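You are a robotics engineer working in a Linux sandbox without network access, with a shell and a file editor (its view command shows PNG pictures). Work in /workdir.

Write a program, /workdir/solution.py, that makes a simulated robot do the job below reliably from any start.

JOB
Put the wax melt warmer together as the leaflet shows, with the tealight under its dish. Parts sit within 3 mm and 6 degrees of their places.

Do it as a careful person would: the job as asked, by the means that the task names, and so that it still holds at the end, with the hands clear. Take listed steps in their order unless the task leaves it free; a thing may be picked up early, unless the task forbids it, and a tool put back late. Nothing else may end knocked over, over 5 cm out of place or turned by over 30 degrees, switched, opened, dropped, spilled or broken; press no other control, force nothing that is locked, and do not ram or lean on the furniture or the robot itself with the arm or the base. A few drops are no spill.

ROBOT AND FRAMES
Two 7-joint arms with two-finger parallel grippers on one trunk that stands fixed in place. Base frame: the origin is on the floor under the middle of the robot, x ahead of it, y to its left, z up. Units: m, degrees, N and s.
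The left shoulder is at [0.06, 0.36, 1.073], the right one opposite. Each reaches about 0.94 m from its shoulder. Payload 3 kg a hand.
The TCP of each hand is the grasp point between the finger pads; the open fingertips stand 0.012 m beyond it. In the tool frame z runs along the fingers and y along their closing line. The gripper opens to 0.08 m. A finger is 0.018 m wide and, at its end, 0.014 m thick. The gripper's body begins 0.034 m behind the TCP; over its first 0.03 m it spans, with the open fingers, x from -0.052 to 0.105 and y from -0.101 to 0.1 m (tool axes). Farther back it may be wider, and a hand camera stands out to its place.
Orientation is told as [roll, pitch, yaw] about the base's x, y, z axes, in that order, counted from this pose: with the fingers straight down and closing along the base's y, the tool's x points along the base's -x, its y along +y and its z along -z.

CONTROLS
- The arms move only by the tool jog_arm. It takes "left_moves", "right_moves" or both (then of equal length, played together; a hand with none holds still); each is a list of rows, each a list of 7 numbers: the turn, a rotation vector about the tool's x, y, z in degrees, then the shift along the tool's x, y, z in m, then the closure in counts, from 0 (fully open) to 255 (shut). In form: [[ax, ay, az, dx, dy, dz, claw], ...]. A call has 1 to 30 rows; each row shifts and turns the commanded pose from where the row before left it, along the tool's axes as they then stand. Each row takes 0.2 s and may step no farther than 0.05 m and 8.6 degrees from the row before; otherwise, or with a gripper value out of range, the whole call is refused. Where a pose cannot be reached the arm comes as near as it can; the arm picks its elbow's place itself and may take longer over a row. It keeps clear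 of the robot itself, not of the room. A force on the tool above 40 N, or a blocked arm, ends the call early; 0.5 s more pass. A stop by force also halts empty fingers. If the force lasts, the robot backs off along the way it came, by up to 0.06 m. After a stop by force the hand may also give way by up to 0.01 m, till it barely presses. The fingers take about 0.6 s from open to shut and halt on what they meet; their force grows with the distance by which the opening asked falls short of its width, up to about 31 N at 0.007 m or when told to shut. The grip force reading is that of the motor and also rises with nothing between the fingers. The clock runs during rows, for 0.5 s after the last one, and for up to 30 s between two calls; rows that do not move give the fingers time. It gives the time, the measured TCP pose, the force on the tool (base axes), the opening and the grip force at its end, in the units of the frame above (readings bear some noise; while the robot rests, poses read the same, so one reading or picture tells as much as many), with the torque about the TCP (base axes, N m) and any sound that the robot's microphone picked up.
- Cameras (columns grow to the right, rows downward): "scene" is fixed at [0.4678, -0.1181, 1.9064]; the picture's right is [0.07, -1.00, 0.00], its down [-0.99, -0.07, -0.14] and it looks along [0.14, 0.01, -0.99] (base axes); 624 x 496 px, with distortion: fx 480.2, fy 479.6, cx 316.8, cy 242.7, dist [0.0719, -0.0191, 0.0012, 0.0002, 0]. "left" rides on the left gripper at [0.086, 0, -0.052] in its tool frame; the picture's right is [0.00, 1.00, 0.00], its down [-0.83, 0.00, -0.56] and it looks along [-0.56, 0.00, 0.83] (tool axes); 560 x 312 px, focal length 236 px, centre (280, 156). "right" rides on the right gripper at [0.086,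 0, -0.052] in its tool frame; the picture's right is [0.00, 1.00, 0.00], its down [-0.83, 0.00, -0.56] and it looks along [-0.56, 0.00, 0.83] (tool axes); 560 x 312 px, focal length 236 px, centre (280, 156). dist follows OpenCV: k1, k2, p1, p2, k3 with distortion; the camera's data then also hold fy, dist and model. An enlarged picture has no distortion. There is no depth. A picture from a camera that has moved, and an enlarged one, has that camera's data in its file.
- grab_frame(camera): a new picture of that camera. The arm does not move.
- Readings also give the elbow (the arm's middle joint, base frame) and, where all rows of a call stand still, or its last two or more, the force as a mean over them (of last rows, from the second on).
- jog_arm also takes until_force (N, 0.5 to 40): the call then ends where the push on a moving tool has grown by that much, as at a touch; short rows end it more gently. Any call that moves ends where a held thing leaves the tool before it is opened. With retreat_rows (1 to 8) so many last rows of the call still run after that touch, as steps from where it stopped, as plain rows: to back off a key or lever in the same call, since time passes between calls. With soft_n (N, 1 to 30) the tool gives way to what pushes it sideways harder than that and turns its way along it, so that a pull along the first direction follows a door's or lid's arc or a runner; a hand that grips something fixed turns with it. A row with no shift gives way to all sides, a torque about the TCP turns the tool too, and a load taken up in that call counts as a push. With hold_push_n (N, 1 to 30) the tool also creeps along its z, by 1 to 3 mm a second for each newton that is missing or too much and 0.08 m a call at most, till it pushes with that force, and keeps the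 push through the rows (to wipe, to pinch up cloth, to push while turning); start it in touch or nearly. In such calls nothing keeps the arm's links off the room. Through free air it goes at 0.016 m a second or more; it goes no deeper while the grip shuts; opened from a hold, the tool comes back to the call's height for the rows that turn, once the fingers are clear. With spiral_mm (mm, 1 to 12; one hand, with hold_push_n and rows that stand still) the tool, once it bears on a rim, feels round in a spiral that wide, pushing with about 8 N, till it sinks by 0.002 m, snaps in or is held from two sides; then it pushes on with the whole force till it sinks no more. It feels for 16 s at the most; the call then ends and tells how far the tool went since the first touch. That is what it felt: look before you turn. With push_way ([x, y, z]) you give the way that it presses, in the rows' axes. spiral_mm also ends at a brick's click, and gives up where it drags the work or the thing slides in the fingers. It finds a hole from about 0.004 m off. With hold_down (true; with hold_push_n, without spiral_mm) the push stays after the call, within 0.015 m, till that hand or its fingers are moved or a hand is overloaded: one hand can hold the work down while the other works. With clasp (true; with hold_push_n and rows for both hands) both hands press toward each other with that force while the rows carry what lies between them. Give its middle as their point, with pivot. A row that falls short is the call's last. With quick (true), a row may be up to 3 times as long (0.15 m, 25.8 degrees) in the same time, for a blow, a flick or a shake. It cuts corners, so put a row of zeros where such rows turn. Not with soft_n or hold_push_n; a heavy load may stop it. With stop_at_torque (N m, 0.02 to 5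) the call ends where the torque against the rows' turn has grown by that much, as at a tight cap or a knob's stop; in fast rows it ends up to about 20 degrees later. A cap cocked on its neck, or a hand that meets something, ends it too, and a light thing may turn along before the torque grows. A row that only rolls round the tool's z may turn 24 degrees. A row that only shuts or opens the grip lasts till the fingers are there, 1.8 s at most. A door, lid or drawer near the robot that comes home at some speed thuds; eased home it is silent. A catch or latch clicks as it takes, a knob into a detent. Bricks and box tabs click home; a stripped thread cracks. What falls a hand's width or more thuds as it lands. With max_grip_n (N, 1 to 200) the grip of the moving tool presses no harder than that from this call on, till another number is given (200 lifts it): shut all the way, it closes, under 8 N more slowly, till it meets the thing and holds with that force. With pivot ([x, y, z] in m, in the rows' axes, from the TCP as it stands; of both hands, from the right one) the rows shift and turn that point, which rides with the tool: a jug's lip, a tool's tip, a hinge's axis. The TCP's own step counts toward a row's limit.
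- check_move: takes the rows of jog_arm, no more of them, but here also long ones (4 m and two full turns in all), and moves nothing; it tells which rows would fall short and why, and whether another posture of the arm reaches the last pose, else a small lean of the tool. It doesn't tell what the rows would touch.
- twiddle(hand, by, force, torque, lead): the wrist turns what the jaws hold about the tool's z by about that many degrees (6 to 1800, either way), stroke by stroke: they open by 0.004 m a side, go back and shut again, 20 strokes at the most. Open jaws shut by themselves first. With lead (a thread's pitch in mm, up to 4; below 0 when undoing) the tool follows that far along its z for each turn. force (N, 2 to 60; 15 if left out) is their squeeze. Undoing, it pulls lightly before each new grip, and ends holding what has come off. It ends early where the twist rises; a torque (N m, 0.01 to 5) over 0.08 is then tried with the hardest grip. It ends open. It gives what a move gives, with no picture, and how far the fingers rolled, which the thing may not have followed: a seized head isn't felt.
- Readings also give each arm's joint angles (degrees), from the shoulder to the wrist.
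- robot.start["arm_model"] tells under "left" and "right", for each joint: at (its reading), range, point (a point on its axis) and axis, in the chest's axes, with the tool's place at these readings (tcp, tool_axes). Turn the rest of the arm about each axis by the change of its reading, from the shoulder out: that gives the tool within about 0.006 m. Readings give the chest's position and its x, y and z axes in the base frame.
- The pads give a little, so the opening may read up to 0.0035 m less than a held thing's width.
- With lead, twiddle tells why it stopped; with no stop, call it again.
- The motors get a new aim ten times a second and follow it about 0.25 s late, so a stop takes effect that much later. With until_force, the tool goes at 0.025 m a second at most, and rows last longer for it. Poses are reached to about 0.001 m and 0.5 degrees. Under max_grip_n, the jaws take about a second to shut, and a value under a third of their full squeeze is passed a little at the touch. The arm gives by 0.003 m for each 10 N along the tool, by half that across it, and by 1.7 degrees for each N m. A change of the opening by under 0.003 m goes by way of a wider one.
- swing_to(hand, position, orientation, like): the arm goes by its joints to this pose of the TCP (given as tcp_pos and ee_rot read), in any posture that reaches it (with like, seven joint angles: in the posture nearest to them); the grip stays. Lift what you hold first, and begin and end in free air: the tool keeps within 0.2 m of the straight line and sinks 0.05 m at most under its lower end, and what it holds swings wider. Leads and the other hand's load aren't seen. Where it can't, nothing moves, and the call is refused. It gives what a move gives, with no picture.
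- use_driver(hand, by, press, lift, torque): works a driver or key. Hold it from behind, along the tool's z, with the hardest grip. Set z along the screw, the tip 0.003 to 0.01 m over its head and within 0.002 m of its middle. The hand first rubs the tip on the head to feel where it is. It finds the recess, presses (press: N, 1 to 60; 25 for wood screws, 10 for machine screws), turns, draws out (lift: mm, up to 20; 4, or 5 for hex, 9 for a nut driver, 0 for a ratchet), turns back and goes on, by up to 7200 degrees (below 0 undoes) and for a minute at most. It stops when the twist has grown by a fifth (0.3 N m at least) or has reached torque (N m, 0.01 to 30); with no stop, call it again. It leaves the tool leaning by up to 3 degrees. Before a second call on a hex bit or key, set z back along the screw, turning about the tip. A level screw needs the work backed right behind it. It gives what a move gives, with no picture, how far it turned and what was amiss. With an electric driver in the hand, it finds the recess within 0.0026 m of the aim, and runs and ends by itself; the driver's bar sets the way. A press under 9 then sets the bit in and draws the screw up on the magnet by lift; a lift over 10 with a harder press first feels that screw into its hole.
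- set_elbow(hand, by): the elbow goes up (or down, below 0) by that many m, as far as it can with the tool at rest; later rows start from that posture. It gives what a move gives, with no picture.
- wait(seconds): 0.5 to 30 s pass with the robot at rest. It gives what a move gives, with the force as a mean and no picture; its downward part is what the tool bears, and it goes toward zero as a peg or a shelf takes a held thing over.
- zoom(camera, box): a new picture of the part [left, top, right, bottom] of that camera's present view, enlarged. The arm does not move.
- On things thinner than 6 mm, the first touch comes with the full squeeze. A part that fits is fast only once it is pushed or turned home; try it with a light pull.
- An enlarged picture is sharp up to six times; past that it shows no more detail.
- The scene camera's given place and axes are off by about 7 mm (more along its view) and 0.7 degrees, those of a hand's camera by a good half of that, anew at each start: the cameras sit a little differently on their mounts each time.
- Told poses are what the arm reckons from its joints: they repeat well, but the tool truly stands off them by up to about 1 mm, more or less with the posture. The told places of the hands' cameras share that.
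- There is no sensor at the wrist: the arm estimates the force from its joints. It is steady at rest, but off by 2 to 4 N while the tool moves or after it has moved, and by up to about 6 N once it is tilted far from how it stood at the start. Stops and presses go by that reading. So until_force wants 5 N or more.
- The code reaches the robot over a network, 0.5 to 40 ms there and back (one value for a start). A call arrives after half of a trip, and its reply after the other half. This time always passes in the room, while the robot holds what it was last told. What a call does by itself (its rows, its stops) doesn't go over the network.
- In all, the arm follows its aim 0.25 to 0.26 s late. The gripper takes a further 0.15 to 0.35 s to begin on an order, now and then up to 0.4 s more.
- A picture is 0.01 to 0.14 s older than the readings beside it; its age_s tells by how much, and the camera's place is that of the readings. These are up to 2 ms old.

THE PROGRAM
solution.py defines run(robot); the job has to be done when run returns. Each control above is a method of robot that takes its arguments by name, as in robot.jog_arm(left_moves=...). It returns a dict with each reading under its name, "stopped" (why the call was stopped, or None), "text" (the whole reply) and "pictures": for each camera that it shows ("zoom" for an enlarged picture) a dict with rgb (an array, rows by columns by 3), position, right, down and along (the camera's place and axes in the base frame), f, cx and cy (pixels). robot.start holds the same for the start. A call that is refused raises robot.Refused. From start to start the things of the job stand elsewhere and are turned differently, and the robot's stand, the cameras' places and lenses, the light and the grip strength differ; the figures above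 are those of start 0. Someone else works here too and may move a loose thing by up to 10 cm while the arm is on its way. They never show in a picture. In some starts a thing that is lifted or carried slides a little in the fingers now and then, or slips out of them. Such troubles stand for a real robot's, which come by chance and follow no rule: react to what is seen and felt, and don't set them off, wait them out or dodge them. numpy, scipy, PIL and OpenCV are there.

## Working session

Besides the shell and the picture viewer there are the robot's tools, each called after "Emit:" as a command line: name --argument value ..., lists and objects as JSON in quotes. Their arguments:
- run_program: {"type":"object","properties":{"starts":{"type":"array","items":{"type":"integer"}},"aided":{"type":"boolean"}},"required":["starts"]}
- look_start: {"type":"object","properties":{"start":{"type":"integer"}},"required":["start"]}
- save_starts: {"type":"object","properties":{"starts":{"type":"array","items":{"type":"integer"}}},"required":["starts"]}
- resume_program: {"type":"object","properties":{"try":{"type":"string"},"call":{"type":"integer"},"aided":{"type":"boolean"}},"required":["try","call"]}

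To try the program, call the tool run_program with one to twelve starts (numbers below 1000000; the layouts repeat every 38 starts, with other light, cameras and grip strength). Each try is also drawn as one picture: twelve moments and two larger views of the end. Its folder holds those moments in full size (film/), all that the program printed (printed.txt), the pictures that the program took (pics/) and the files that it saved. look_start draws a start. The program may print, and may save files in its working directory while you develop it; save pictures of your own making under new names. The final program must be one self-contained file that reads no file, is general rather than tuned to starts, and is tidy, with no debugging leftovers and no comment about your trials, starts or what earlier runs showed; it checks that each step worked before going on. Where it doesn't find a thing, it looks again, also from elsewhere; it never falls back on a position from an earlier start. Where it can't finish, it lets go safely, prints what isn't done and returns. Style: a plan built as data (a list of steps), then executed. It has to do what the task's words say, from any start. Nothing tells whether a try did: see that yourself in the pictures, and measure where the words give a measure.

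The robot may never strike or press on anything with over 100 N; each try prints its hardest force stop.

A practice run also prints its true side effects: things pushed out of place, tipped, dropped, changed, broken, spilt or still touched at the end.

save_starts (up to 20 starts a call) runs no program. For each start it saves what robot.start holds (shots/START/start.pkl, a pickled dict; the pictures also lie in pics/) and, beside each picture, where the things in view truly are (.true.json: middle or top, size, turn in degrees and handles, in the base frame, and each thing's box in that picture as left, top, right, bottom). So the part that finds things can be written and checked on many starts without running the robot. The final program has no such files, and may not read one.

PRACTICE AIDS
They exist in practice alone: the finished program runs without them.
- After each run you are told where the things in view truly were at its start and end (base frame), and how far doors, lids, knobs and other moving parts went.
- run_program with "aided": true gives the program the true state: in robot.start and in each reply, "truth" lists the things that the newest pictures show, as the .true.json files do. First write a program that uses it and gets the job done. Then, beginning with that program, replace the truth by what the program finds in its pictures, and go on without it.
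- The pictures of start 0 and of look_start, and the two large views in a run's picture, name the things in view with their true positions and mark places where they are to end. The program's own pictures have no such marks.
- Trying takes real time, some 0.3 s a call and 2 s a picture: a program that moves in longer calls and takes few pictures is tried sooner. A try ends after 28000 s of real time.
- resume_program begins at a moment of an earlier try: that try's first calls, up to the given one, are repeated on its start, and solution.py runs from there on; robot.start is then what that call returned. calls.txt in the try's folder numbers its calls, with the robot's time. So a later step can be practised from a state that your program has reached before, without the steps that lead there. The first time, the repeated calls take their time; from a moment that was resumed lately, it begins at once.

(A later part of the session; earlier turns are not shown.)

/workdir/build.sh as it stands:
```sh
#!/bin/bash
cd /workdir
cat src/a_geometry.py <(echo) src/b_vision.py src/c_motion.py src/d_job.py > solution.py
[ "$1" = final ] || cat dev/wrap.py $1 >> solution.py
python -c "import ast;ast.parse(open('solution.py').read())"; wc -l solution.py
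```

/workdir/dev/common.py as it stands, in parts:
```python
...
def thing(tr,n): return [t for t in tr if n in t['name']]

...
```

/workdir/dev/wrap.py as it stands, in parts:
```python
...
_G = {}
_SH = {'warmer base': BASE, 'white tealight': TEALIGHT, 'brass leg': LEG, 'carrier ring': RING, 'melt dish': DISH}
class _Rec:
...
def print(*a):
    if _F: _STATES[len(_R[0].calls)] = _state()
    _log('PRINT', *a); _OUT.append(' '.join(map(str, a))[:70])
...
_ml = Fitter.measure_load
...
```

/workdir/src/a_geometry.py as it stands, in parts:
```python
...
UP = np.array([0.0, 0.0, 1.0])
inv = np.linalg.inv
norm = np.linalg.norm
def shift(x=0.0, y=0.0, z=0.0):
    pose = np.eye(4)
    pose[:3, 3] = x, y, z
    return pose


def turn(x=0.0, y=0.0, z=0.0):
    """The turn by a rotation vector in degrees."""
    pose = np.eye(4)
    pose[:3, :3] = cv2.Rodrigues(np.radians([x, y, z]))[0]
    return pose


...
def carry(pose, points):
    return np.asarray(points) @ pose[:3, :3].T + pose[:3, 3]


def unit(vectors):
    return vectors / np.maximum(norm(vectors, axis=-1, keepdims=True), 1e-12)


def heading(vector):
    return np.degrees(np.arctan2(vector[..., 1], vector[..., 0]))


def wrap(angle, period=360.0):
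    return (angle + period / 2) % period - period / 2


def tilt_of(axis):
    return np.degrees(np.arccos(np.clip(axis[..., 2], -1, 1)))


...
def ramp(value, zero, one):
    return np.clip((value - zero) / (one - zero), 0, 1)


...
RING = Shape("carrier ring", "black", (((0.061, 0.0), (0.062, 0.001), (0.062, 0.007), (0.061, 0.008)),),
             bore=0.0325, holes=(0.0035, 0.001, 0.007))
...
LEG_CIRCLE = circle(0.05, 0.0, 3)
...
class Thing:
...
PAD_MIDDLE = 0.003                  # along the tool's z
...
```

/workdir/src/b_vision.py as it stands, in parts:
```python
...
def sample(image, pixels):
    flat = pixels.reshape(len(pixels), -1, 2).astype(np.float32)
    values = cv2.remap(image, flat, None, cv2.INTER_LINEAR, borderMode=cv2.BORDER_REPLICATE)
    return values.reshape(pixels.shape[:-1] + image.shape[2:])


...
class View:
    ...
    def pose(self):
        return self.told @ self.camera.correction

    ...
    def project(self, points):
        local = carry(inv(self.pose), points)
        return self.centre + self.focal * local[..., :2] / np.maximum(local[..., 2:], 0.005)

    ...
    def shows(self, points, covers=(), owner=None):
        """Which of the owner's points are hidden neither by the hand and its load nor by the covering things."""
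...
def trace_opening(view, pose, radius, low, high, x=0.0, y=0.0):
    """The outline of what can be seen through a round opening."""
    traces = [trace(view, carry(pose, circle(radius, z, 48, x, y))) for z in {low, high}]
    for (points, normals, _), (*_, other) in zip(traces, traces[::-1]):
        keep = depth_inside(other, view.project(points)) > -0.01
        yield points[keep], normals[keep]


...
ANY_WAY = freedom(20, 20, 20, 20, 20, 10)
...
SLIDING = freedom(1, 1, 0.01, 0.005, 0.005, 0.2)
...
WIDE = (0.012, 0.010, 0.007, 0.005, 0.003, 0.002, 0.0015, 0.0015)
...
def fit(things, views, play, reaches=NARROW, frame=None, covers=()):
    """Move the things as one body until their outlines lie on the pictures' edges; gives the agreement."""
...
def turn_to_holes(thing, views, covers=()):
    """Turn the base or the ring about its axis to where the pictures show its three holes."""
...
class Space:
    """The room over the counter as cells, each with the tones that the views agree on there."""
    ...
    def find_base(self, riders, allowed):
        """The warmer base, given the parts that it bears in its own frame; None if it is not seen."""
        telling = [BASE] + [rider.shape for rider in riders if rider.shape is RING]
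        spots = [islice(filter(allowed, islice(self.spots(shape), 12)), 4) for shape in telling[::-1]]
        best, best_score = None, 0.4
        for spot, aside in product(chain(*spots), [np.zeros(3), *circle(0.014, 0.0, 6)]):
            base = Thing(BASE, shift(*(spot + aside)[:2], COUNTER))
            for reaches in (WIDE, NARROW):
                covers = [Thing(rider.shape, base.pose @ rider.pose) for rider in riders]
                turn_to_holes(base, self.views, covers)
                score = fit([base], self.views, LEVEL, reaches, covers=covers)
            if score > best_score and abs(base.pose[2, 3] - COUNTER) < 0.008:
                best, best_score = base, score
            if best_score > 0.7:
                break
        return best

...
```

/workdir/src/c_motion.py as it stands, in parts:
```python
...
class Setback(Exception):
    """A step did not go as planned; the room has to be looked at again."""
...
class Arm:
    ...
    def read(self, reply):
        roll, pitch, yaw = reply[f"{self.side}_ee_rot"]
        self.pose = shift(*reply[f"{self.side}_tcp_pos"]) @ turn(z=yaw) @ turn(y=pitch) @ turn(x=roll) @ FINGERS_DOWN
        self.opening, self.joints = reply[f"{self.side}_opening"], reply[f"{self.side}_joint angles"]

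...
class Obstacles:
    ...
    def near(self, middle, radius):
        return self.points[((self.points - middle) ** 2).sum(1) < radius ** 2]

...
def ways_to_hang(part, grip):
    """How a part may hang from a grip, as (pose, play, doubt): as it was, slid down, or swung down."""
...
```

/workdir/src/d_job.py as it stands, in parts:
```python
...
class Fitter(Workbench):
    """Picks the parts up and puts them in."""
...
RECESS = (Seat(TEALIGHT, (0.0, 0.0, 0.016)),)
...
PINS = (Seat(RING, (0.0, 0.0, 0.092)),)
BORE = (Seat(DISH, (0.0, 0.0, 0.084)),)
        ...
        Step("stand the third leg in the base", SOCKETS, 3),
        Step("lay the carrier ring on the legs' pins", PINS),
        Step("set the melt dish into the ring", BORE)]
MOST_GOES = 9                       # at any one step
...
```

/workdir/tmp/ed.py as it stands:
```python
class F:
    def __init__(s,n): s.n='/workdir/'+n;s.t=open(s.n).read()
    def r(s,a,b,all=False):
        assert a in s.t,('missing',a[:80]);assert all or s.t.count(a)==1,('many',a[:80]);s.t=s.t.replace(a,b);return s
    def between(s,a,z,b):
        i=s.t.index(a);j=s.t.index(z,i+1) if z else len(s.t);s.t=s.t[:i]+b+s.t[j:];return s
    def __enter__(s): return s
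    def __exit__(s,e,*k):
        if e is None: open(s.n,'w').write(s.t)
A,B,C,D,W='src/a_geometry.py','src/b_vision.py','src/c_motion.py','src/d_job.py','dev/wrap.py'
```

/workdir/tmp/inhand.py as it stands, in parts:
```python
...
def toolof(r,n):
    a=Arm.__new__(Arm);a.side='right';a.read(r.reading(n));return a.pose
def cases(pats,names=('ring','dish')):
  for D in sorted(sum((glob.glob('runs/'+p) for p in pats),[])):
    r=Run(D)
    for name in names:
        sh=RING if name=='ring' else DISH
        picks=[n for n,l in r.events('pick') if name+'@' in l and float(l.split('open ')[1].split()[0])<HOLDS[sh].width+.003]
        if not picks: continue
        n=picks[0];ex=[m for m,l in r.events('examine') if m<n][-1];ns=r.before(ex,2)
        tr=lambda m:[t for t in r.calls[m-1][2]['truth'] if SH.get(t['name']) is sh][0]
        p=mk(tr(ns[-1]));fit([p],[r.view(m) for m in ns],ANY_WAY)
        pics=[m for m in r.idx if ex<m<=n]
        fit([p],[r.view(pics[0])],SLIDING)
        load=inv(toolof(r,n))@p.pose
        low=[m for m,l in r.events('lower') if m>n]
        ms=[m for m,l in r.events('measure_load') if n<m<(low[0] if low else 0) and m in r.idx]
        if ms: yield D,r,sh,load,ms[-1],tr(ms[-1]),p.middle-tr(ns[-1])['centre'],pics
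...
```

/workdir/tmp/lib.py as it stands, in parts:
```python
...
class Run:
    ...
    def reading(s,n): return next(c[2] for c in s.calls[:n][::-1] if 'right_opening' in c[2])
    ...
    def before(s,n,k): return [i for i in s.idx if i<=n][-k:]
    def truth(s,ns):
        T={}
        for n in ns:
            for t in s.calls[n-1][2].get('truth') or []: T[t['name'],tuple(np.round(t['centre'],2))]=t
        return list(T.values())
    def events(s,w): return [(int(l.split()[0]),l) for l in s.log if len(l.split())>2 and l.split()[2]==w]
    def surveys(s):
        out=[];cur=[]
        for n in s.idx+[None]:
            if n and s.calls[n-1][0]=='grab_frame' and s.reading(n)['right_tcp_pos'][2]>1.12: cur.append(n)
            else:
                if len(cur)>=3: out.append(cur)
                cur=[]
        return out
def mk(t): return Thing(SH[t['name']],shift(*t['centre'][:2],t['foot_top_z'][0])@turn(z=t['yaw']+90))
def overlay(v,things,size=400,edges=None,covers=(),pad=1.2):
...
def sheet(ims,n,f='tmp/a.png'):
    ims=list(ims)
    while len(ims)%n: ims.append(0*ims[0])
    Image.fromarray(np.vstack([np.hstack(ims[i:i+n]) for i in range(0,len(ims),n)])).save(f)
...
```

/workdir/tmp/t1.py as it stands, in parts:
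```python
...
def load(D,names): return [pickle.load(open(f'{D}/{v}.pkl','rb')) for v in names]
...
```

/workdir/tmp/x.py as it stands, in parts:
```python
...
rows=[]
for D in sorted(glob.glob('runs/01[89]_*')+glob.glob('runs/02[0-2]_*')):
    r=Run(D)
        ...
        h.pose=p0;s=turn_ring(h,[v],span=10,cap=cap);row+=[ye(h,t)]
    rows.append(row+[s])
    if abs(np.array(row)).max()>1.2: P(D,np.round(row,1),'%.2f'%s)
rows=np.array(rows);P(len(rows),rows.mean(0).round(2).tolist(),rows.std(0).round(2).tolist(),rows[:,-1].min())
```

```bash
cd /workdir && cp tmp/x.py tmp/ringturn.py && python - <<'EOF'
t=open('tmp/ringturn.py').read()
t=t.replace("sorted(glob.glob('runs/01[89]_*')+glob.glob('runs/02[0-2]_*'))","['runs/018_start105','runs/020_start124']").replace("rows=[]","rows=[];ims=[]").replace("    rows.append(row+[s])","    rows.append(row+[s]);ims.append(overlay(v,[h],size=765,pad=1.0)[170:595])")+"\nsheet(ims,2)"
open('tmp/x.py','w').write(t)
EOF
python tmp/x.py
```

```text
runs/018_start105 [ 0.2 -0.2  0.8  0.2 -2.3 -2.3] 0.97
runs/020_start124 [ 0.  -0.4 -0.4 -1.6 -2.8 -2.8] 0.96
2 [0.09, -0.31, 0.19, -0.68, -2.56, -2.56, 0.97] [0.06, 0.06, 0.56, 0.89, 0.27, 0.27, 0.01] 0.9621230959892273
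```

View /workdir/tmp/a.png

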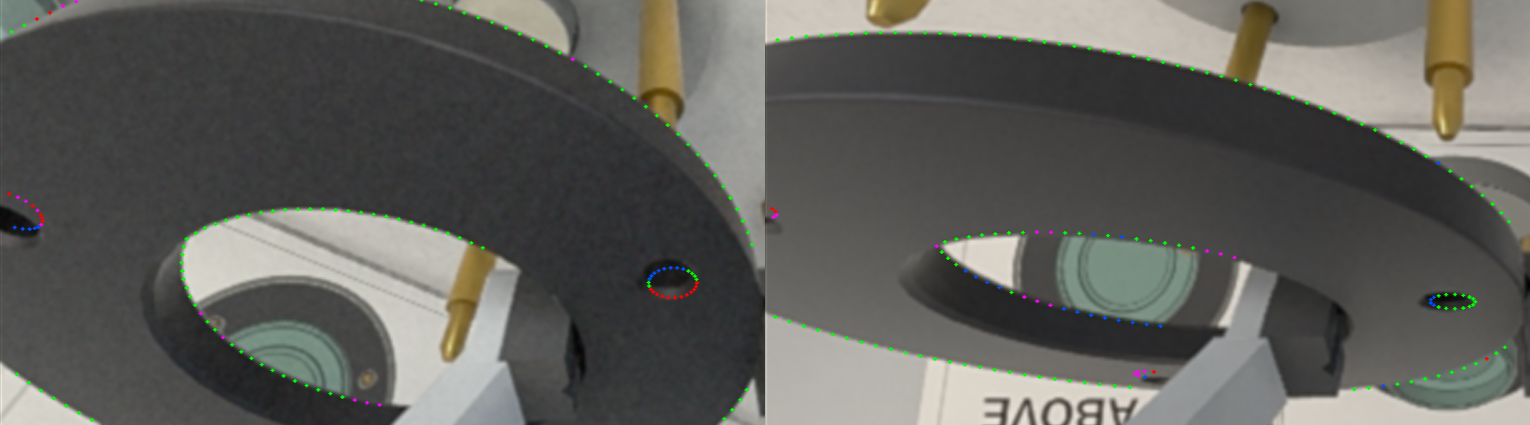

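```bash
cd /workdir && cat > tmp/e.py <<'EOF'
from ed import *
with F(B) as f:
    f.between("def turn_to_holes(","# ----------------------------------------------------------------------------------------- searching",'''def turn_to_holes(thing, views, covers=(), span=60.0):
    """Turn the base or the ring about its axis, by up to the span, to where the pictures show its three holes."""
    radius, _, height = thing.shape.holes
    angles = np.linspace(-span, span, 121)
    patch = np.mgrid[-8:9, -8:9, 0:1].reshape(3, -1).T * radius / 4.5
    inside = norm(patch, axis=1) < radius + 0.0005
    points = np.array([carry(thing.pose @ turn(z=angle), LEG_CIRCLE[:, None] + patch + UP * height) for angle in angles])
    score = np.zeros(len(angles))
    for view in views:
        shade = sample(view.tones["shade"], view.project(points))
        darker = shade - np.median(shade[..., ~inside], -1, keepdims=True)
        odd = np.clip(abs(darker) if thing.shape.bore else darker, 0, 1.2)
        shown = view.shows(points.mean(2).reshape(-1, 3), covers, thing).reshape(-1, 3)
        score += (shown * (odd[..., inside].mean(-1) - odd[..., ~inside].mean(-1))).sum(1)
    thing.pose = thing.pose @ turn(z=angles[(score - 0.1 * abs(angles / span)).argmax()])


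''')
    f.between("        through = shape.bore and","    return [edge for edge in edges if len",'''        if not shape.bore or unit(view.pose[:3, 3] - carry(pose, (x, y, 0))) @ thing.axis > 0.78:
            edges += [(points, -normals if shape.bore else normals, "shade")
                      for points, normals in trace_opening(view, pose, *shape.holes, x, y)]
''')
    f.r("        radius, low, high = shape.holes\n","")
with F(D) as f:
    f.between("        for view.held.pose, play, doubt","        if norm(view.held.middle",'''        for view.held.pose, play, doubt in ways_to_hang(view.held, grip):
            found.append((fit([view.held], [view], play, WIDE, frame) - doubt, doubt, view.held.pose))
        score, doubt, view.held.pose = max(found, key=lambda way: way[0])
        if score < 0.4:
            raise Setback(f"the {self.load.shape.name} has shifted in the fingers")
        if doubt and self.load.shape.holes:
            turn_to_holes(view.held, [view], span=10.0)
''')
with F(C) as f:
    f.r("for angle in range(9, 91, 9) if","for angle in (-16, -8, *range(8, 91, 8)) if")
EOF
python tmp/e.py && ./build.sh && cat > tmp/x.py <<'EOF'
from lib import *
from inhand import toolof
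from multiprocessing import Pool
def job(D):
    r=Run(D);out=[];ring=[]
    ye=lambda p,t:wrap(heading(p.pose[:3,0])-t['yaw']-90,120)
    for ns in r.surveys()[:4]:
        V=[r.view(m) for m in ns];T=r.truth(ns);tb=[t for t in T if t['name']=='warmer base']
        if not tb or len(V)<5: continue
        tb=tb[-1];near=lambda nm,z:any(t['name']==nm and abs(t['centre'][2]-z)<.003 and norm(np.subtract(t['centre'],tb['centre'])[:2])<.01 for t in T)
        riders=[Thing(s[0].shape,shift(*s[0].foot)) for s,nm,z in((RECESS,'white tealight',.937),(PINS,'carrier ring',1.006),(BORE,'melt dish',1.01)) if near(nm,z)]
        b=Space(V).find_base(riders,lambda p:p[0]<tb['centre'][0]+.1)
        out.append((D[5:],len(riders),round(float(ye(b,tb)),1) if b else 99,round(float(norm(b.middle-tb['centre']))*1e3,1) if b else 99))
    picks=[n for n,l in r.events('pick') if 'ring@' in l and float(l.split('open ')[1].split()[0])<.0335]
    if picks:
        n=picks[0];ex=[m for m,l in r.events('examine') if m<n][-1];ns=r.before(ex,2)
        tr=lambda m:[t for t in r.calls[m-1][2]['truth'] if t['name']=='carrier ring'][0]
        t=tr(ns[-1]);p=mk(t);p.pose=p.pose@turn(z=33.3);V=[r.view(m) for m in ns];fit([p],V,ANY_WAY,WIDE);turn_to_holes(p,V);fit([p],V,ANY_WAY);ring=[ye(p,t)]
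        fit([p],[r.view([m for m in r.idx if ex<m<=n][0])],SLIDING);ring.append(ye(p,t))
        low=[m for m,l in r.events('lower') if m>n];ms=[m for m,l in r.events('measure_load') if n<m<(low[0] if low else 0) and m in r.idx]
        if ms:
            m=ms[-1]
            class Rb: start=r.reading(m)
            F=Fitter(Rb);F.load=Thing(RING,inv(toolof(r,n))@p.pose);F.look=lambda:r.view(m,Thing(RING,F.arm.pose@F.load.pose))
            import lib;h=lib._ml(F).held;ring+=[ye(h,tr(m)),*(h.middle-tr(m)['centre'])[:2]*1e3]
    return out,ring
with Pool(6) as pool: R=pool.map(job,sorted(glob.glob('runs/01[89]_*')+glob.glob('runs/02[0-2]_*')))
O=sum((a for a,b in R),[]);P(len(O),sum(o[1]>1 for o in O),[o for o in O if abs(o[2])>2 or o[3]>3])
g=np.array([b for a,b in R if len(b)==5]);P(len(g),g.std(0).round(2).tolist(),abs(g).max(0))
EOF
nproc; OMP_NUM_THREADS=1 python tmp/x.py
```

```text
1626 solution.py
2
118 25 [('018_start106', 0, 0.3, 3.3), ('018_start106', 2, 0.2, 3.6), ('018_start106', 3, 0.2, 4.1), ('018_start106', 3, -0.1, 3.9), ('018_start9', 3, 0.4, 3.3), ('018_start9', 3, 0.0, 3.2), ('019_start109', 0, 2.2, 10.4), ('019_start109', 0, 2.1, 10.5)]
33 [0.32, 0.31, 0.98, 0.5, 0.57] [0.7 0.6 3.5 2.3 1.6]
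```

```bash
cd /workdir && cat > tmp/ringhand.py <<'EOF'
from lib import *
from inhand import toolof
import lib
def cases():
  for D in sorted(glob.glob('runs/01[89]_*')+glob.glob('runs/02[0-2]_*')):
    r=Run(D)
    picks=[n for n,l in r.events('pick') if 'ring@' in l and float(l.split('open ')[1].split()[0])<.0335]
    if picks:
        n=picks[0];ex=[m for m,l in r.events('examine') if m<n][-1];ns=r.before(ex,2)
        tr=lambda m:[t for t in r.calls[m-1][2]['truth'] if t['name']=='carrier ring'][0]
        t=tr(ns[-1]);p=mk(t);V=[r.view(m) for m in ns];fit([p],V,ANY_WAY)
        fit([p],[r.view([m for m in r.idx if ex<m<=n][0])],SLIDING)
        low=[m for m,l in r.events('lower') if m>n];ms=[m for m,l in r.events('measure_load') if n<m<(low[0] if low else 0) and m in r.idx]
        if ms: yield D,r,inv(toolof(r,n))@p.pose,ms[-1],tr(ms[-1]),dict(r.events('measure_load'))[ms[-1]].split('TRUE slid')[1].split('|')[0]
ye=lambda p,t:wrap(heading(p.pose[:3,0])-t['yaw']-90,120)
if __name__=='__main__':
  for D,r,load,m,t,sl in cases():
    tool=toolof(r,m);h=Thing(RING,tool@load);v=r.view(m,h);grip=carry(tool,UP*PAD_MIDDLE);frame=shift(*grip)@turn(z=heading(tool[:3,1])-90);res=[]
    for h.pose,play,doubt in ways_to_hang(h,grip):
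        s=fit([h],[v],play,WIDE,frame);y=ye(h,t);turn_to_holes(h,[v],span=10.);res.append((s-doubt,doubt,'%.2f y%.1f>%.1f %s'%(s,y,ye(h,t),(h.middle-t['centre'])*1e3)))
    b=max(res)
    if b[1] or abs(float(res[0][2].split('y')[1].split('>')[0]))>1.2: P(D[5:],'T%.0f'%tilt_of(-tool[:3,2]),sl,t['tilt'],'|',res[0][2],'|',b[1],b[2])
EOF
python tmp/ringhand.py
```

```text
018_start102 T0  [-0.4  0.1  1.7  3.4]  1 | 0.95 y-3.5>0.5 [-0.6  0.2  1. ] | 0.0 0.95 y-3.5>0.5 [-0.6  0.2  1. ]
018_start103 T0  [-0.  -1.7  6.8  1.3]  1 | 0.54 y0.7>0.4 [-2.8 -0.3  3.7] | 0.05 0.91 y-1.3>-0.4 [-0.2  0.8 -0.1]
020_start121 T0  [ 0.6 -0.1  2.4  1.8]  1 | 0.95 y-2.3>0.6 [-0.7  0.7  1.2] | 0.0 0.95 y-2.3>0.6 [-0.7  0.7  1.2]
020_start125 T0  [ 0.3 -1.5  4.4  2.7]  1 | 0.81 y-0.8>-1.4 [-1.8 -0.2  2. ] | 0.05 0.94 y-1.9>-0.9 [-0.3  0.5 -0.1]
021_start121 T1  [-0.6 -0.1  3.8 -0.8]  0 | 0.79 y0.3>-1.0 [-0.8 -1.1  2.3] | 0.05 0.95 y-0.4>-1.0 [-0.  -0.   0.4]
021_start127 T16  [-1.9 -1.2  0.9 -3. ]  0 | 0.85 y0.2>3.9 [-0.2  0.2 -0.3] | 0.05 0.97 y3.3>1.6 [-2.3 -1.6  0.8]
022_start130 T1  [0.3 1.8 4.9 2.4]  1 | 0.77 y-4.3>-0.1 [-1.6  0.8  2.2] | 0.05 0.92 y-3.3>-0.1 [-0.3  0.3 -0.1]
022_start134 T8  [ 0.6 -0.5  1.4 -1.7]  1 | 0.92 y2.4>1.4 [-0.6  0.1  0.3] | 0.0 0.92 y2.4>1.4 [-0.6  0.1  0.3]
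```

```bash
cd /workdir && cat > tmp/e.py <<'EOF'
from ed import *
with F(B) as f:
    f.r("(score - 0.1 * abs(angles / span)).argmax()","(score - 0.15 * np.minimum(abs(angles) / 2, 1)).argmax()")
    f.r("    points = np.array([carry(thing.pose @ turn(z=angle), LEG_CIRCLE[:, None] + patch + UP * height) for angle in angles])","    patches = LEG_CIRCLE[:, None] + patch + UP * (height + 0.0004)\n    points = np.array([carry(thing.pose @ turn(z=angle), patches) for angle in angles])")
with F(D) as f:
    f.r("if doubt and self.load.shape.holes:","if self.load.shape.holes:")
    f.r("- doubt, doubt, view.held.pose","- doubt, view.held.pose").r("score, doubt, view.held.pose =","score, view.held.pose =")
with F(C) as f:
    f.r('''        corner = np.column_stack''','''        if part.shape.holes:        # from a grip between two holes, the camera sees best how they are turned
            askew += ramp(norm(tools[:, None, :3, 3] - carry(part.pose, LEG_CIRCLE), axis=2).min(1), 0.04, 0.02) / 3
        corner = np.column_stack''')
EOF
python tmp/e.py && ./build.sh && cat > tmp/x.py <<'EOF'
from ringhand import *
R=[]
for D,r,load,m,t,sl in cases():
    class Rb: start=r.reading(m)
    F=Fitter(Rb);F.load=Thing(RING,load);F.look=lambda:r.view(m,Thing(RING,F.arm.pose@F.load.pose))
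    h=lib._ml(F).held;R.append((round(float(norm(carry(load,LEG_CIRCLE),axis=1).min()*1e3)),round(float(ye(h,t)),1)))
P(sorted(R))
EOF
python tmp/x.py
```

```text
1629 solution.py
[(13, -0.2), (13, 0.1), (14, 0.4), (14, 0.9), (15, -3.4), (15, 0.5), (16, -0.6), (16, -0.0), (18, -0.6), (18, -0.1), (20, 0.3), (21, -1.0), (21, -0.3), (21, 0.4), (21, 1.2), (22, 2.3), (26, -0.4), (28, 0.3), (29, -0.6), (29, -0.1), (30, -0.6), (31, -0.2), (32, -0.1), (33, -0.2), (33, -0.2), (33, 0.1), (35, -0.7), (37, -0.5), (37, 0.0), (38, -0.8), (38, 0.2), (40, -0.4), (45, -0.1)]
```

Emit:
run_program --starts '[130,133,137,138,139,140,141,142,143,144,145,146]' --aided true

```text
start 130: the program ran to its end; ended at 415 s after 274 calls; force stops 0; side effects: none; picture: runs/023_start130/film.png
truly, at the start (base frame, m): warmer base middle [0.726, -0.22, 0.921], turned -3.0 degrees; white tealight middle [0.591, -0.228, 0.921], turned -52.0 degrees; brass leg middle [0.542, -0.054, 0.964], turned -74.0 degrees; brass leg middle [0.555, -0.103, 0.964], turned -74.0 degrees; brass leg middle [0.569, -0.151, 0.964], turned -74.0 degrees; carrier ring middle [0.719, -0.044, 0.928], turned -107.0 degrees; melt dish middle [0.629, -0.39, 0.926], turned 155.0 degrees; leg rack middle [0.555, -0.103, 0.923], turned -74.0 degrees; ring rest middle [0.719, -0.044, 0.917], turned -107.0 degrees
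truly, at the end (base frame, m): warmer base middle [0.726, -0.22, 0.921], turned -3.0 degrees; white tealight middle [0.727, -0.22, 0.937], turned -22.0 degrees; brass leg middle [0.728, -0.17, 0.966], turned -103.0 degrees; brass leg middle [0.682, -0.242, 0.966], turned -132.0 degrees; brass leg middle [0.768, -0.246, 0.966], turned -124.0 degrees; carrier ring middle [0.726, -0.219, 1.006], turned -122.0 degrees; melt dish middle [0.727, -0.219, 1.01], turned 162.0 degrees; leg rack middle [0.555, -0.103, 0.923], turned -74.0 degrees
truly, parts that move: sink unit cupboard door turns from 0 (shut) to 94 (open) degrees: 0 at the start, 0 to 0 on the way, 0 at the end
ok

start 133: the program ran to its end; ended at 407 s after 272 calls; force stops 0; side effects: none; picture: runs/023_start133/film.png
truly, at the start (base frame, m): warmer base middle [0.719, -0.271, 0.921], turned -29.0 degrees; white tealight middle [0.858, -0.334, 0.921], turned 124.0 degrees; brass leg middle [0.637, -0.032, 0.964], turned -90.0 degrees; brass leg middle [0.637, -0.082, 0.964], turned -90.0 degrees; brass leg middle [0.637, -0.132, 0.964], turned -90.0 degrees; carrier ring middle [0.81, -0.069, 0.928], turned -115.0 degrees; melt dish middle [0.775, -0.458, 0.926], turned 111.0 degrees; leg rack middle [0.637, -0.082, 0.923], turned -90.0 degrees
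truly, at the end (base frame, m): warmer base middle [0.719, -0.271, 0.921], turned -29.0 degrees; white tealight middle [0.719, -0.271, 0.937], turned 134.0 degrees; brass leg middle [0.743, -0.228, 0.966], turned -90.0 degrees; brass leg middle [0.668, -0.272, 0.966], turned -119.0 degrees; brass leg middle [0.744, -0.314, 0.966], turned -133.0 degrees; carrier ring middle [0.719, -0.271, 1.006], turned -149.0 degrees; melt dish middle [0.719, -0.271, 1.01], turned 125.0 degrees; leg rack middle [0.637, -0.082, 0.923], turned -90.0 degrees
truly, parts that move: sink unit cupboard door turns from 0 (shut) to 94 (open) degrees: 0 at the start, 0 to 0 on the way, 0 at the end
ok

start 137: the program ran to its end; ended at 407 s after 268 calls; force stops 0; side effects: none; picture: runs/023_start137/film.png
truly, at the start (base frame, m): warmer base middle [0.748, -0.336, 0.921], turned -170.0 degrees; white tealight middle [0.611, -0.388, 0.921], turned -158.0 degrees; brass leg middle [0.584, -0.037, 0.964], turned -84.0 degrees; brass leg middle [0.589, -0.087, 0.964], turned -84.0 degrees; brass leg middle [0.594, -0.136, 0.964], turned -84.0 degrees; carrier ring middle [0.725, -0.132, 0.928], turned -113.0 degrees; melt dish middle [0.748, -0.519, 0.926], turned -122.0 degrees; leg rack middle [0.589, -0.087, 0.923], turned -84.0 degrees; ring rest middle [0.725, -0.132, 0.917], turned -113.0 degrees
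truly, at the end (base frame, m): warmer base middle [0.748, -0.336, 0.921], turned -170.0 degrees; white tealight middle [0.748, -0.335, 0.937], turned -154.0 degrees; brass leg middle [0.701, -0.319, 0.966], turned -113.0 degrees; brass leg middle [0.786, -0.303, 0.966], turned -123.0 degrees; brass leg middle [0.757, -0.385, 0.966], turned -145.0 degrees; carrier ring middle [0.748, -0.335, 1.006], turned -170.0 degrees; melt dish middle [0.748, -0.336, 1.01], turned -103.0 degrees; leg rack middle [0.589, -0.087, 0.923], turned -84.0 degrees
truly, parts that move: sink unit cupboard door turns from 0 (shut) to 94 (open) degrees: 0 at the start, 0 to 0 on the way, 0 at the end
ok

start 138: the program ran to its end; ended at 410 s after 270 calls; force stops 0; side effects: none; picture: runs/023_start138/film.png
truly, at the start (base frame, m): warmer base middle [0.827, -0.281, 0.921], turned -6.0 degrees; white tealight middle [0.688, -0.323, 0.921], turned 178.0 degrees; brass leg middle [0.672, -0.054, 0.964], turned -88.0 degrees; brass leg middle [0.673, -0.104, 0.964], turned -88.0 degrees; brass leg middle [0.675, -0.154, 0.964], turned -88.0 degrees; carrier ring middle [0.802, -0.083, 0.928], turned -87.0 degrees; melt dish middle [0.756, -0.456, 0.926], turned -15.0 degrees; leg rack middle [0.673, -0.104, 0.923], turned -88.0 degrees
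truly, at the end (base frame, m): warmer base middle [0.827, -0.281, 0.921], turned -6.0 degrees; white tealight middle [0.828, -0.28, 0.937], turned 177.0 degrees; brass leg middle [0.832, -0.231, 0.966], turned -126.0 degrees; brass leg middle [0.781, -0.301, 0.966], turned -130.0 degrees; brass leg middle [0.867, -0.31, 0.966], turned -136.0 degrees; carrier ring middle [0.827, -0.28, 1.006], turned -126.0 degrees; melt dish middle [0.827, -0.28, 1.01], turned -49.0 degrees; leg rack middle [0.673, -0.104, 0.923], turned -88.0 degrees
truly, parts that move: sink unit cupboard door turns from 0 (shut) to 94 (open) degrees: 0 at the start, 0 to 0 on the way, 0 at the end
ok

start 139: the program ran to its end; ended at 483 s after 314 calls; force stops 0; side effects: none; picture: runs/023_start139/film.png
truly, at the start (base frame, m): warmer base middle [0.726, -0.253, 0.921], turned -154.0 degrees; white tealight middle [0.559, -0.205, 0.921], turned -142.0 degrees; brass leg middle [0.553, 0.027, 0.964], turned -79.0 degrees; brass leg middle [0.563, -0.022, 0.964], turned -79.0 degrees; brass leg middle [0.573, -0.071, 0.964], turned -79.0 degrees; carrier ring middle [0.71, -0.027, 0.928], turned -68.0 degrees; melt dish middle [0.562, -0.391, 0.926], turned -65.0 degrees; leg rack middle [0.563, -0.022, 0.923], turned -79.0 degrees; ring rest middle [0.71, -0.027, 0.917], turned -68.0 degrees
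truly, at the end (base frame, m): warmer base middle [0.726, -0.253, 0.921], turned -154.0 degrees; white tealight middle [0.726, -0.253, 0.937], turned -149.0 degrees; brass leg middle [0.676, -0.25, 0.966], turned -108.0 degrees; brass leg middle [0.754, -0.212, 0.966], turned -110.0 degrees; brass leg middle [0.747, -0.298, 0.966], turned -127.0 degrees; carrier ring middle [0.726, -0.253, 1.006], turned -34.0 degrees; melt dish middle [0.726, -0.254, 1.01], turned -51.0 degrees; leg rack middle [0.563, -0.022, 0.923], turned -79.0 degrees
melt dish is no longer where it was

start 140: the program ran to its end; ended at 410 s after 269 calls; force stops 0; side effects: none; picture: runs/023_start140/film.png
truly, at the start (base frame, m): warmer base middle [0.692, -0.247, 0.921], turned 98.0 degrees; white tealight middle [0.554, -0.364, 0.921], turned -126.0 degrees; brass leg middle [0.544, -0.001, 0.964], turned -91.0 degrees; brass leg middle [0.544, -0.051, 0.964], turned -91.0 degrees; brass leg middle [0.543, -0.101, 0.964], turned -91.0 degrees; carrier ring middle [0.731, -0.042, 0.928], turned -94.0 degrees; melt dish middle [0.696, -0.407, 0.926], turned 11.0 degrees; leg rack middle [0.544, -0.051, 0.923], turned -91.0 degrees; ring rest middle [0.731, -0.042, 0.917], turned -94.0 degrees
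truly, at the end (base frame, m): warmer base middle [0.692, -0.247, 0.921], turned 98.0 degrees; white tealight middle [0.693, -0.247, 0.937], turned -142.0 degrees; brass leg middle [0.711, -0.201, 0.966], turned -94.0 degrees; brass leg middle [0.643, -0.254, 0.966], turned -128.0 degrees; brass leg middle [0.723, -0.286, 0.966], turned -131.0 degrees; carrier ring middle [0.692, -0.247, 1.006], turned -142.0 degrees; melt dish middle [0.693, -0.247, 1.01], turned 22.0 degrees; leg rack middle [0.544, -0.051, 0.923], turned -91.0 degrees
ok

start 141: the program ran to its end; ended at 416 s after 269 calls; force stops 0; side effects: none; picture: runs/023_start141/film.png
truly, at the start (base frame, m): warmer base middle [0.596, -0.33, 0.921], turned 180.0 degrees; white tealight middle [0.608, -0.479, 0.921], turned -22.0 degrees; brass leg middle [0.557, -0.096, 0.964], turned -78.0 degrees; brass leg middle [0.568, -0.145, 0.964], turned -78.0 degrees; brass leg middle [0.579, -0.193, 0.964], turned -78.0 degrees; carrier ring middle [0.719, -0.006, 0.928], turned -107.0 degrees; melt dish middle [0.727, -0.168, 0.926], turned -20.0 degrees; leg rack middle [0.568, -0.145, 0.923], turned -78.0 degrees; ring rest middle [0.719, -0.006, 0.917], turned -107.0 degrees
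truly, at the end (base frame, m): warmer base middle [0.596, -0.33, 0.921], turned 180.0 degrees; white tealight middle [0.596, -0.331, 0.937], turned -14.0 degrees; brass leg middle [0.552, -0.305, 0.966], turned -106.0 degrees; brass leg middle [0.639, -0.306, 0.966], turned -150.0 degrees; brass leg middle [0.595, -0.38, 0.966], turned -135.0 degrees; carrier ring middle [0.596, -0.33, 1.006], turned 180.0 degrees; melt dish middle [0.596, -0.33, 1.01], turned -27.0 degrees; leg rack middle [0.568, -0.145, 0.923], turned -78.0 degrees
ok

start 142: the program ran to its end; ended at 418 s after 270 calls; force stops 0; side effects: none; picture: runs/023_start142/film.png
truly, at the start (base frame, m): warmer base middle [0.703, -0.294, 0.921], turned 163.0 degrees; white tealight middle [0.913, -0.291, 0.921], turned -39.0 degrees; brass leg middle [0.656, -0.013, 0.964], turned -88.0 degrees; brass leg middle [0.658, -0.063, 0.964], turned -88.0 degrees; brass leg middle [0.66, -0.113, 0.964], turned -88.0 degrees; carrier ring middle [0.818, -0.047, 0.928], turned -120.0 degrees; melt dish middle [0.686, -0.465, 0.926], turned -143.0 degrees; leg rack middle [0.658, -0.063, 0.923], turned -88.0 degrees; ring rest middle [0.818, -0.047, 0.917], turned -120.0 degrees
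truly, at the end (base frame, m): warmer base middle [0.703, -0.294, 0.921], turned 163.0 degrees; white tealight middle [0.703, -0.294, 0.937], turned -108.0 degrees; brass leg middle [0.669, -0.257, 0.966], turned -134.0 degrees; brass leg middle [0.751, -0.283, 0.966], turned -126.0 degrees; brass leg middle [0.688, -0.342, 0.966], turned -137.0 degrees; carrier ring middle [0.703, -0.294, 1.006], turned 163.0 degrees; melt dish middle [0.702, -0.294, 1.01], turned -116.0 degrees; leg rack middle [0.658, -0.063, 0.923], turned -88.0 degrees
ok

start 143: the program ran to its end; ended at 402 s after 267 calls; force stops 0; side effects: none; picture: runs/023_start143/film.png
truly, at the start (base frame, m): warmer base middle [0.665, -0.254, 0.921], turned -177.0 degrees; white tealight middle [0.554, -0.378, 0.921], turned 138.0 degrees; brass leg middle [0.582, -0.02, 0.964], turned -96.0 degrees; brass leg middle [0.577, -0.069, 0.964], turned -96.0 degrees; brass leg middle [0.571, -0.119, 0.964], turned -96.0 degrees; carrier ring middle [0.717, -0.043, 0.928], turned -88.0 degrees; melt dish middle [0.792, -0.403, 0.926], turned -57.0 degrees; ring rest middle [0.717, -0.043, 0.917], turned -88.0 degrees; leg rack middle [0.577, -0.069, 0.923], turned -96.0 degrees; leaflet middle [0.931, -0.113, 1.043], turned -89.0 degrees
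truly, at the end (base frame, m): warmer base middle [0.665, -0.254, 0.921], turned -177.0 degrees; white tealight middle [0.665, -0.254, 0.937], turned 139.0 degrees; brass leg middle [0.62, -0.232, 0.966], turned -120.0 degrees; brass leg middle [0.707, -0.227, 0.966], turned -118.0 degrees; brass leg middle [0.667, -0.304, 0.966], turned -139.0 degrees; carrier ring middle [0.665, -0.254, 1.006], turned -57.0 degrees; melt dish middle [0.665, -0.254, 1.01], turned -43.0 degrees; leg rack middle [0.577, -0.069, 0.923], turned -96.0 degrees
ok

start 144: the program ran to its end; ended at 402 s after 265 calls; force stops 0; side effects: none; picture: runs/023_start144/film.png
truly, at the start (base frame, m): warmer base middle [0.719, -0.28, 0.921], turned -86.0 degrees; white tealight middle [0.608, -0.399, 0.921], turned 115.0 degrees; brass leg middle [0.582, -0.043, 0.964], turned -92.0 degrees; brass leg middle [0.58, -0.093, 0.964], turned -92.0 degrees; brass leg middle [0.578, -0.143, 0.964], turned -92.0 degrees; carrier ring middle [0.702, -0.054, 0.928], turned -98.0 degrees; melt dish middle [0.721, -0.432, 0.926], turned 51.0 degrees; leg rack middle [0.58, -0.093, 0.923], turned -92.0 degrees; ring rest middle [0.702, -0.054, 0.917], turned -98.0 degrees
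truly, at the end (base frame, m): warmer base middle [0.719, -0.28, 0.921], turned -86.0 degrees; white tealight middle [0.718, -0.28, 0.937], turned 119.0 degrees; brass leg middle [0.691, -0.239, 0.966], turned -90.0 degrees; brass leg middle [0.769, -0.277, 0.966], turned -137.0 degrees; brass leg middle [0.697, -0.325, 0.966], turned -139.0 degrees; carrier ring middle [0.719, -0.28, 1.006], turned -86.0 degrees; melt dish middle [0.719, -0.279, 1.01], turned 66.0 degrees; leg rack middle [0.58, -0.093, 0.923], turned -92.0 degrees
truly, parts that move: sink unit cupboard door turns from 0 (shut) to 94 (open) degrees: 0 at the start, 0 to 0 on the way, 0 at the end
ok

start 145: the program ran to its end; ended at 405 s after 267 calls; force stops 0; side effects: none; picture: runs/023_start145/film.png
truly, at the start (base frame, m): warmer base middle [0.711, -0.213, 0.921], turned 11.0 degrees; white tealight middle [0.581, -0.255, 0.921], turned -63.0 degrees; brass leg middle [0.548, 0.02, 0.964], turned -86.0 degrees; brass leg middle [0.552, -0.03, 0.964], turned -86.0 degrees; brass leg middle [0.555, -0.08, 0.964], turned -86.0 degrees; carrier ring middle [0.665, -0.014, 0.928], turned -91.0 degrees; melt dish middle [0.71, -0.436, 0.926], turned 146.0 degrees; leg rack middle [0.552, -0.03, 0.923], turned -86.0 degrees; ring rest middle [0.665, -0.014, 0.917], turned -91.0 degrees
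truly, at the end (base frame, m): warmer base middle [0.711, -0.213, 0.921], turned 11.0 degrees; white tealight middle [0.712, -0.212, 0.937], turned -74.0 degrees; brass leg middle [0.702, -0.164, 0.966], turned -111.0 degrees; brass leg middle [0.673, -0.246, 0.966], turned -129.0 degrees; brass leg middle [0.758, -0.229, 0.966], turned -126.0 degrees; carrier ring middle [0.712, -0.213, 1.006], turned -109.0 degrees; melt dish middle [0.711, -0.213, 1.01], turned 168.0 degrees; leg rack middle [0.552, -0.03, 0.923], turned -86.0 degrees
truly, parts that move: sink unit cupboard door turns from 0 (shut) to 94 (open) degrees: 0 at the start, 0 to 0 on the way, 0 at the end
ok

start 146: the program ran to its end; ended at 471 s after 314 calls; force stops 0; side effects: none; picture: runs/023_start146/film.png
truly, at the start (base frame, m): warmer base middle [0.66, -0.265, 0.921], turned 105.0 degrees; white tealight middle [0.54, -0.215, 0.921], turned -161.0 degrees; brass leg middle [0.56, 0.008, 0.964], turned -87.0 degrees; brass leg middle [0.563, -0.041, 0.964], turned -87.0 degrees; brass leg middle [0.565, -0.091, 0.964], turned -87.0 degrees; carrier ring middle [0.708, -0.052, 0.928], turned -98.0 degrees; melt dish middle [0.622, -0.44, 0.926], turned -10.0 degrees; leg rack middle [0.563, -0.041, 0.923], turned -87.0 degrees; ring rest middle [0.708, -0.052, 0.917], turned -98.0 degrees
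truly, at the end (base frame, m): warmer base middle [0.66, -0.265, 0.921], turned 105.0 degrees; white tealight middle [0.661, -0.265, 0.937], turned -163.0 degrees; brass leg middle [0.673, -0.216, 0.966], turned -120.0 degrees; brass leg middle [0.612, -0.278, 0.966], turned -120.0 degrees; brass leg middle [0.696, -0.3, 0.966], turned -137.0 degrees; carrier ring middle [0.66, -0.265, 1.006], turned -134.0 degrees; melt dish middle [0.66, -0.264, 1.01], turned 11.0 degrees; leg rack middle [0.562, -0.042, 0.923], turned -87.0 degrees
truly, parts that move: sink unit cupboard door turns from 0 (shut) to 94 (open) degrees: 0 at the start, 0 to 0 on the way, 0 at the end
melt dish is no longer where it was
```

```bash
cd /workdir && python tmp/sum.py 023
```

```text
023_start130 409.5 
023_start133 401.4 
023_start137 400.9 1 hand): the arm was blocked (forearm on something o
023_start138 403.7 
023_start139 477.6 243 moved dish; 243 dish is no longer where it was
023_start140 403.5 
023_start141 411.0 
023_start142 413.0 
023_start143 396.1 
023_start144 396.4 
023_start145 399.5 203 moved rest
023_start146 465.7 164 SLID leg 33; 241 moved dish; 241 dish is no longer where it was
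```

```bash
cd /workdir && tmp/lg 023_start145 "MOVED"; cat > tmp/x.py <<'EOF'
import pickle,glob,numpy as np
np.set_printoptions(suppress=True,linewidth=200,precision=2)
S=[]
for f in sorted(glob.glob('runs/01[89]*/calls.pkl')+glob.glob('runs/02*/calls.pkl')):
    s,calls=pickle.load(open(f,'rb'));r=calls[0][2];S.append(s['left_tcp_pos']+s['right_tcp_pos']+s['left_joint angles'])
    if r['stopped'] or '138' in f:
        print(f,len(calls[0][1]['left_moves']),r['t'],r['stopped'])
        for q in (s,r): print('  ',[q[k] for k in('left_tcp_pos','left_ee_rot','left_joint angles','left_elbow','left_ft_force','right_tcp_pos')])
S=np.array(S);print(S.min(0),S.max(0),sep='\n')
print([j['range'] for j in s['arm_model']['left']['joints']] if 'joints' in s['arm_model']['left'] else s['arm_model']['left'].keys())
EOF
python tmp/x.py
```

```text
203 307.5 TRUTH MOVED ring rest [0.665, -0.014, 0.917] -91.0 -> [0.661, -0.011, 0.917] -92.0 0
runs/020_start125/calls.pkl 13 3.9 stopped in row 13 (left hand): the arm was blocked; the commanded pose is now the measured one
   [[0.5258, 0.066, 1.1906], [0.0, 0.0, 0.0], [29.1, -2.2, 3.0, 103.6, 0.1, 78.7, 32.2], [0.119, 0.3219, 1.392], [0.0, 0.0, 0.0], [0.3932, -0.4289, 1.2463]]
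   [[0.3672, 0.3477, 1.2669], [-0.1, -0.1, -0.1], [16.6, -44.1, -8.7, 128.5, -6.0, 95.1, 9.6], [-0.091, 0.418, 1.357], [-0.3, 0.3, 0.9], [0.3932, -0.4291, 1.2463]]
runs/023_start137/calls.pkl 23 5.7 stopped in row 22 (left hand): the arm was blocked (forearm on something outside); the commanded pose is now the measured one
   [[0.4853, -0.0131, 1.2008], [0.0, 0.0, 0.0], [38.9, 0.6, 2.4, 98.7, -0.1, 80.7, 41.3], [0.1237, 0.304, 1.3881], [0.0, 0.0, 0.0], [0.4782, -0.4999, 1.1744]]
   [[0.442, 0.4027, 1.2472], [0.0, 0.2, -0.1], [18.6, -32.7, -18.0, 122.6, -9.6, 89.0, 3.4], [-0.031, 0.417, 1.381], [-0.4, -1.4, 0.6], [0.4782, -0.4996, 1.1745]]
runs/023_start138/calls.pkl 9 2.4 None
   [[0.3392, 0.4902, 1.1573], [0.1, 0.0, 0.0], [-22.6, -46.6, -1.8, 146.6, -1.4, 79.9, -23.5], [-0.1011, 0.296, 1.3502], [0.0, 0.0, 0.0], [0.4313, -0.3083, 1.2011]]
   [[0.4397, 0.4195, 1.2503], [0.1, 0.0, 0.0], [-18.4, -30.9, 7.0, 122.4, 3.4, 88.3, -12.5], [-0.024, 0.3211, 1.3861], [-1.8, 0.4, -0.8], [0.4313, -0.3084, 1.2011]]
[  0.33  -0.03   1.16   0.38  -0.5    1.16 -22.6  -46.6   -2.2   73.3   -5.5   74.7  -23.5 ]
[  0.64   0.49   1.26   0.55  -0.31   1.26  42.6   19.2   24.3  146.6    2.8   91.6   47.7 ]
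dict_keys(['at', 'range', 'point', 'axis', 'slides', 'tcp', 'tool_axes'])
```

```bash
cd /workdir && ls runs/023_start137/film | head -3; ls runs/023_start137/pics | head -4; cat > tmp/x.py <<'EOF'
from lib import *
ims=[]
for D in('023_start137','020_start125'):
    for f in (sorted(glob.glob('runs/%s/film/*'%D))[1],'runs/%s/pics/000_scene.png'%D):
        ims.append(np.array(Image.open(f).convert('RGB').resize((560,440))))
sheet(ims,2)
EOF
python tmp/x.py
```

```text
00_0s.png
01_24s.png
02_50s.png
000_left.json
000_left.png
000_right.json
000_right.png
```

View /workdir/tmp/a.png

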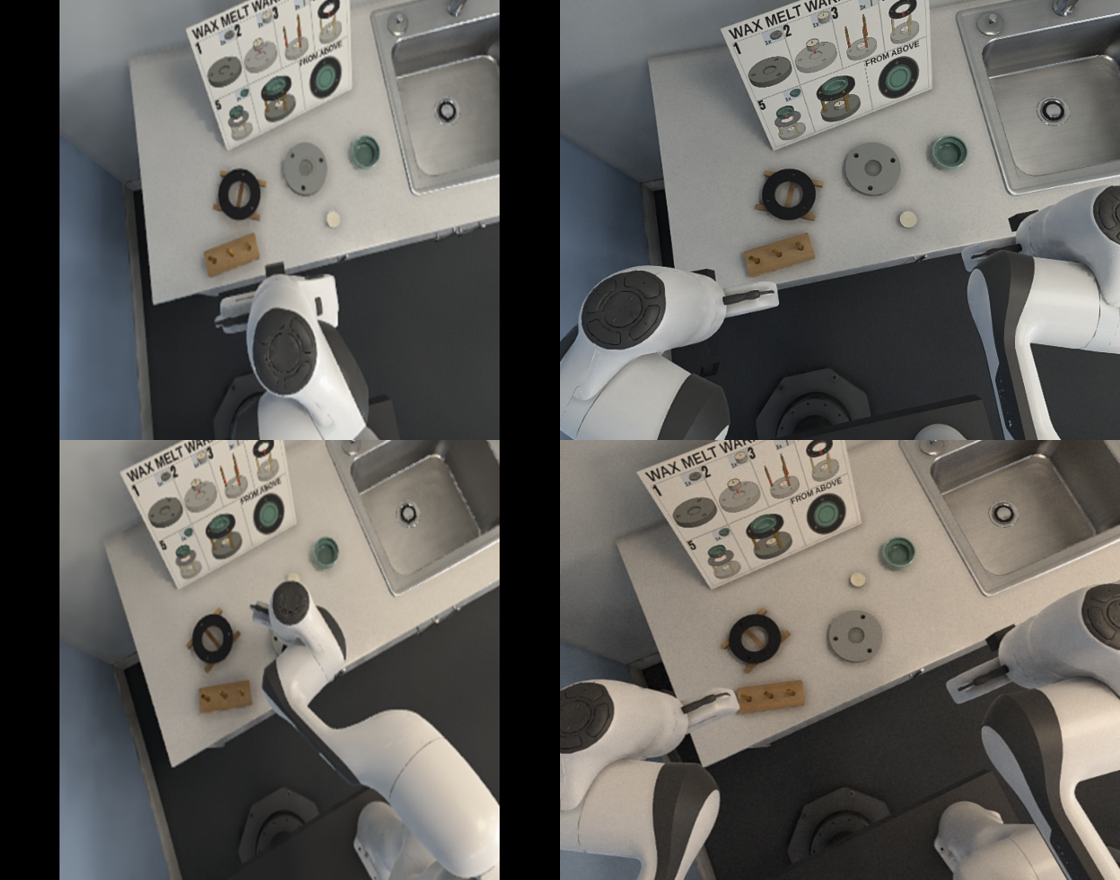

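```bash
cd /workdir && cat > tmp/x.py <<'EOF'
from lib import *
ims=[];out=[]
for i in range(38):
    s=pickle.load(open(f'shots/{i}/start.pkl','rb'));im=cv2.resize(np.asarray(s['pictures']['scene']['rgb']),(200,160),interpolation=cv2.INTER_AREA)
    cv2.putText(im,'%d %.2f %.2f'%(i,*s['left_tcp_pos'][:2]),(2,154),0,.45,(255,255,0),1);ims.append((s['left_tcp_pos'][1],im))
    out.append((round(s['left_tcp_pos'][1],2),round(s['left_tcp_pos'][0],2),round(s['left_elbow'][1],2),round(s['left_joint angles'][0]),i))
P(sorted(out))
sheet([b for a,b in sorted(ims,key=lambda p:p[0])],8)
EOF
python tmp/x.py
```

```text
[(-0.03, 0.54, 0.27, 33, 23), (-0.01, 0.57, 0.28, 27, 33), (-0.0, 0.49, 0.31, 32, 1), (0.01, 0.48, 0.31, 35, 30), (0.01, 0.55, 0.29, 30, 18), (0.02, 0.48, 0.32, 33, 0), (0.02, 0.55, 0.3, 32, 15), (0.02, 0.56, 0.29, 31, 34), (0.02, 0.6, 0.28, 28, 2), (0.03, 0.48, 0.32, 31, 6), (0.03, 0.48, 0.32, 35, 36), (0.03, 0.53, 0.31, 29, 31), (0.03, 0.54, 0.3, 28, 27), (0.04, 0.53, 0.31, 28, 11), (0.04, 0.53, 0.31, 28, 16), (0.04, 0.56, 0.3, 27, 32), (0.04, 0.56, 0.3, 28, 7), (0.05, 0.33, 0.4, 43, 14), (0.05, 0.56, 0.3, 27, 22), (0.05, 0.56, 0.3, 27, 28), (0.05, 0.57, 0.3, 21, 37), (0.05, 0.57, 0.3, 27, 9), (0.05, 0.57, 0.3, 28, 4), (0.06, 0.64, 0.28, 27, 20), (0.07, 0.56, 0.31, 24, 3), (0.08, 0.56, 0.31, 25, 17), (0.1, 0.47, 0.35, 23, 13), (0.1, 0.53, 0.33, 22, 10), (0.1, 0.55, 0.32, 22, 8), (0.1, 0.6, 0.31, 22, 5), (0.1, 0.64, 0.3, 20, 19), (0.11, 0.55, 0.33, 22, 25), (0.11, 0.62, 0.31, 19, 29), (0.12, 0.62, 0.31, 19, 12), (0.14, 0.64, 0.31, 18, 21), (0.49, 0.34, 0.3, -22, 24), (0.49, 0.34, 0.3, -22, 26), (0.49, 0.34, 0.3, -22, 35)]
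```

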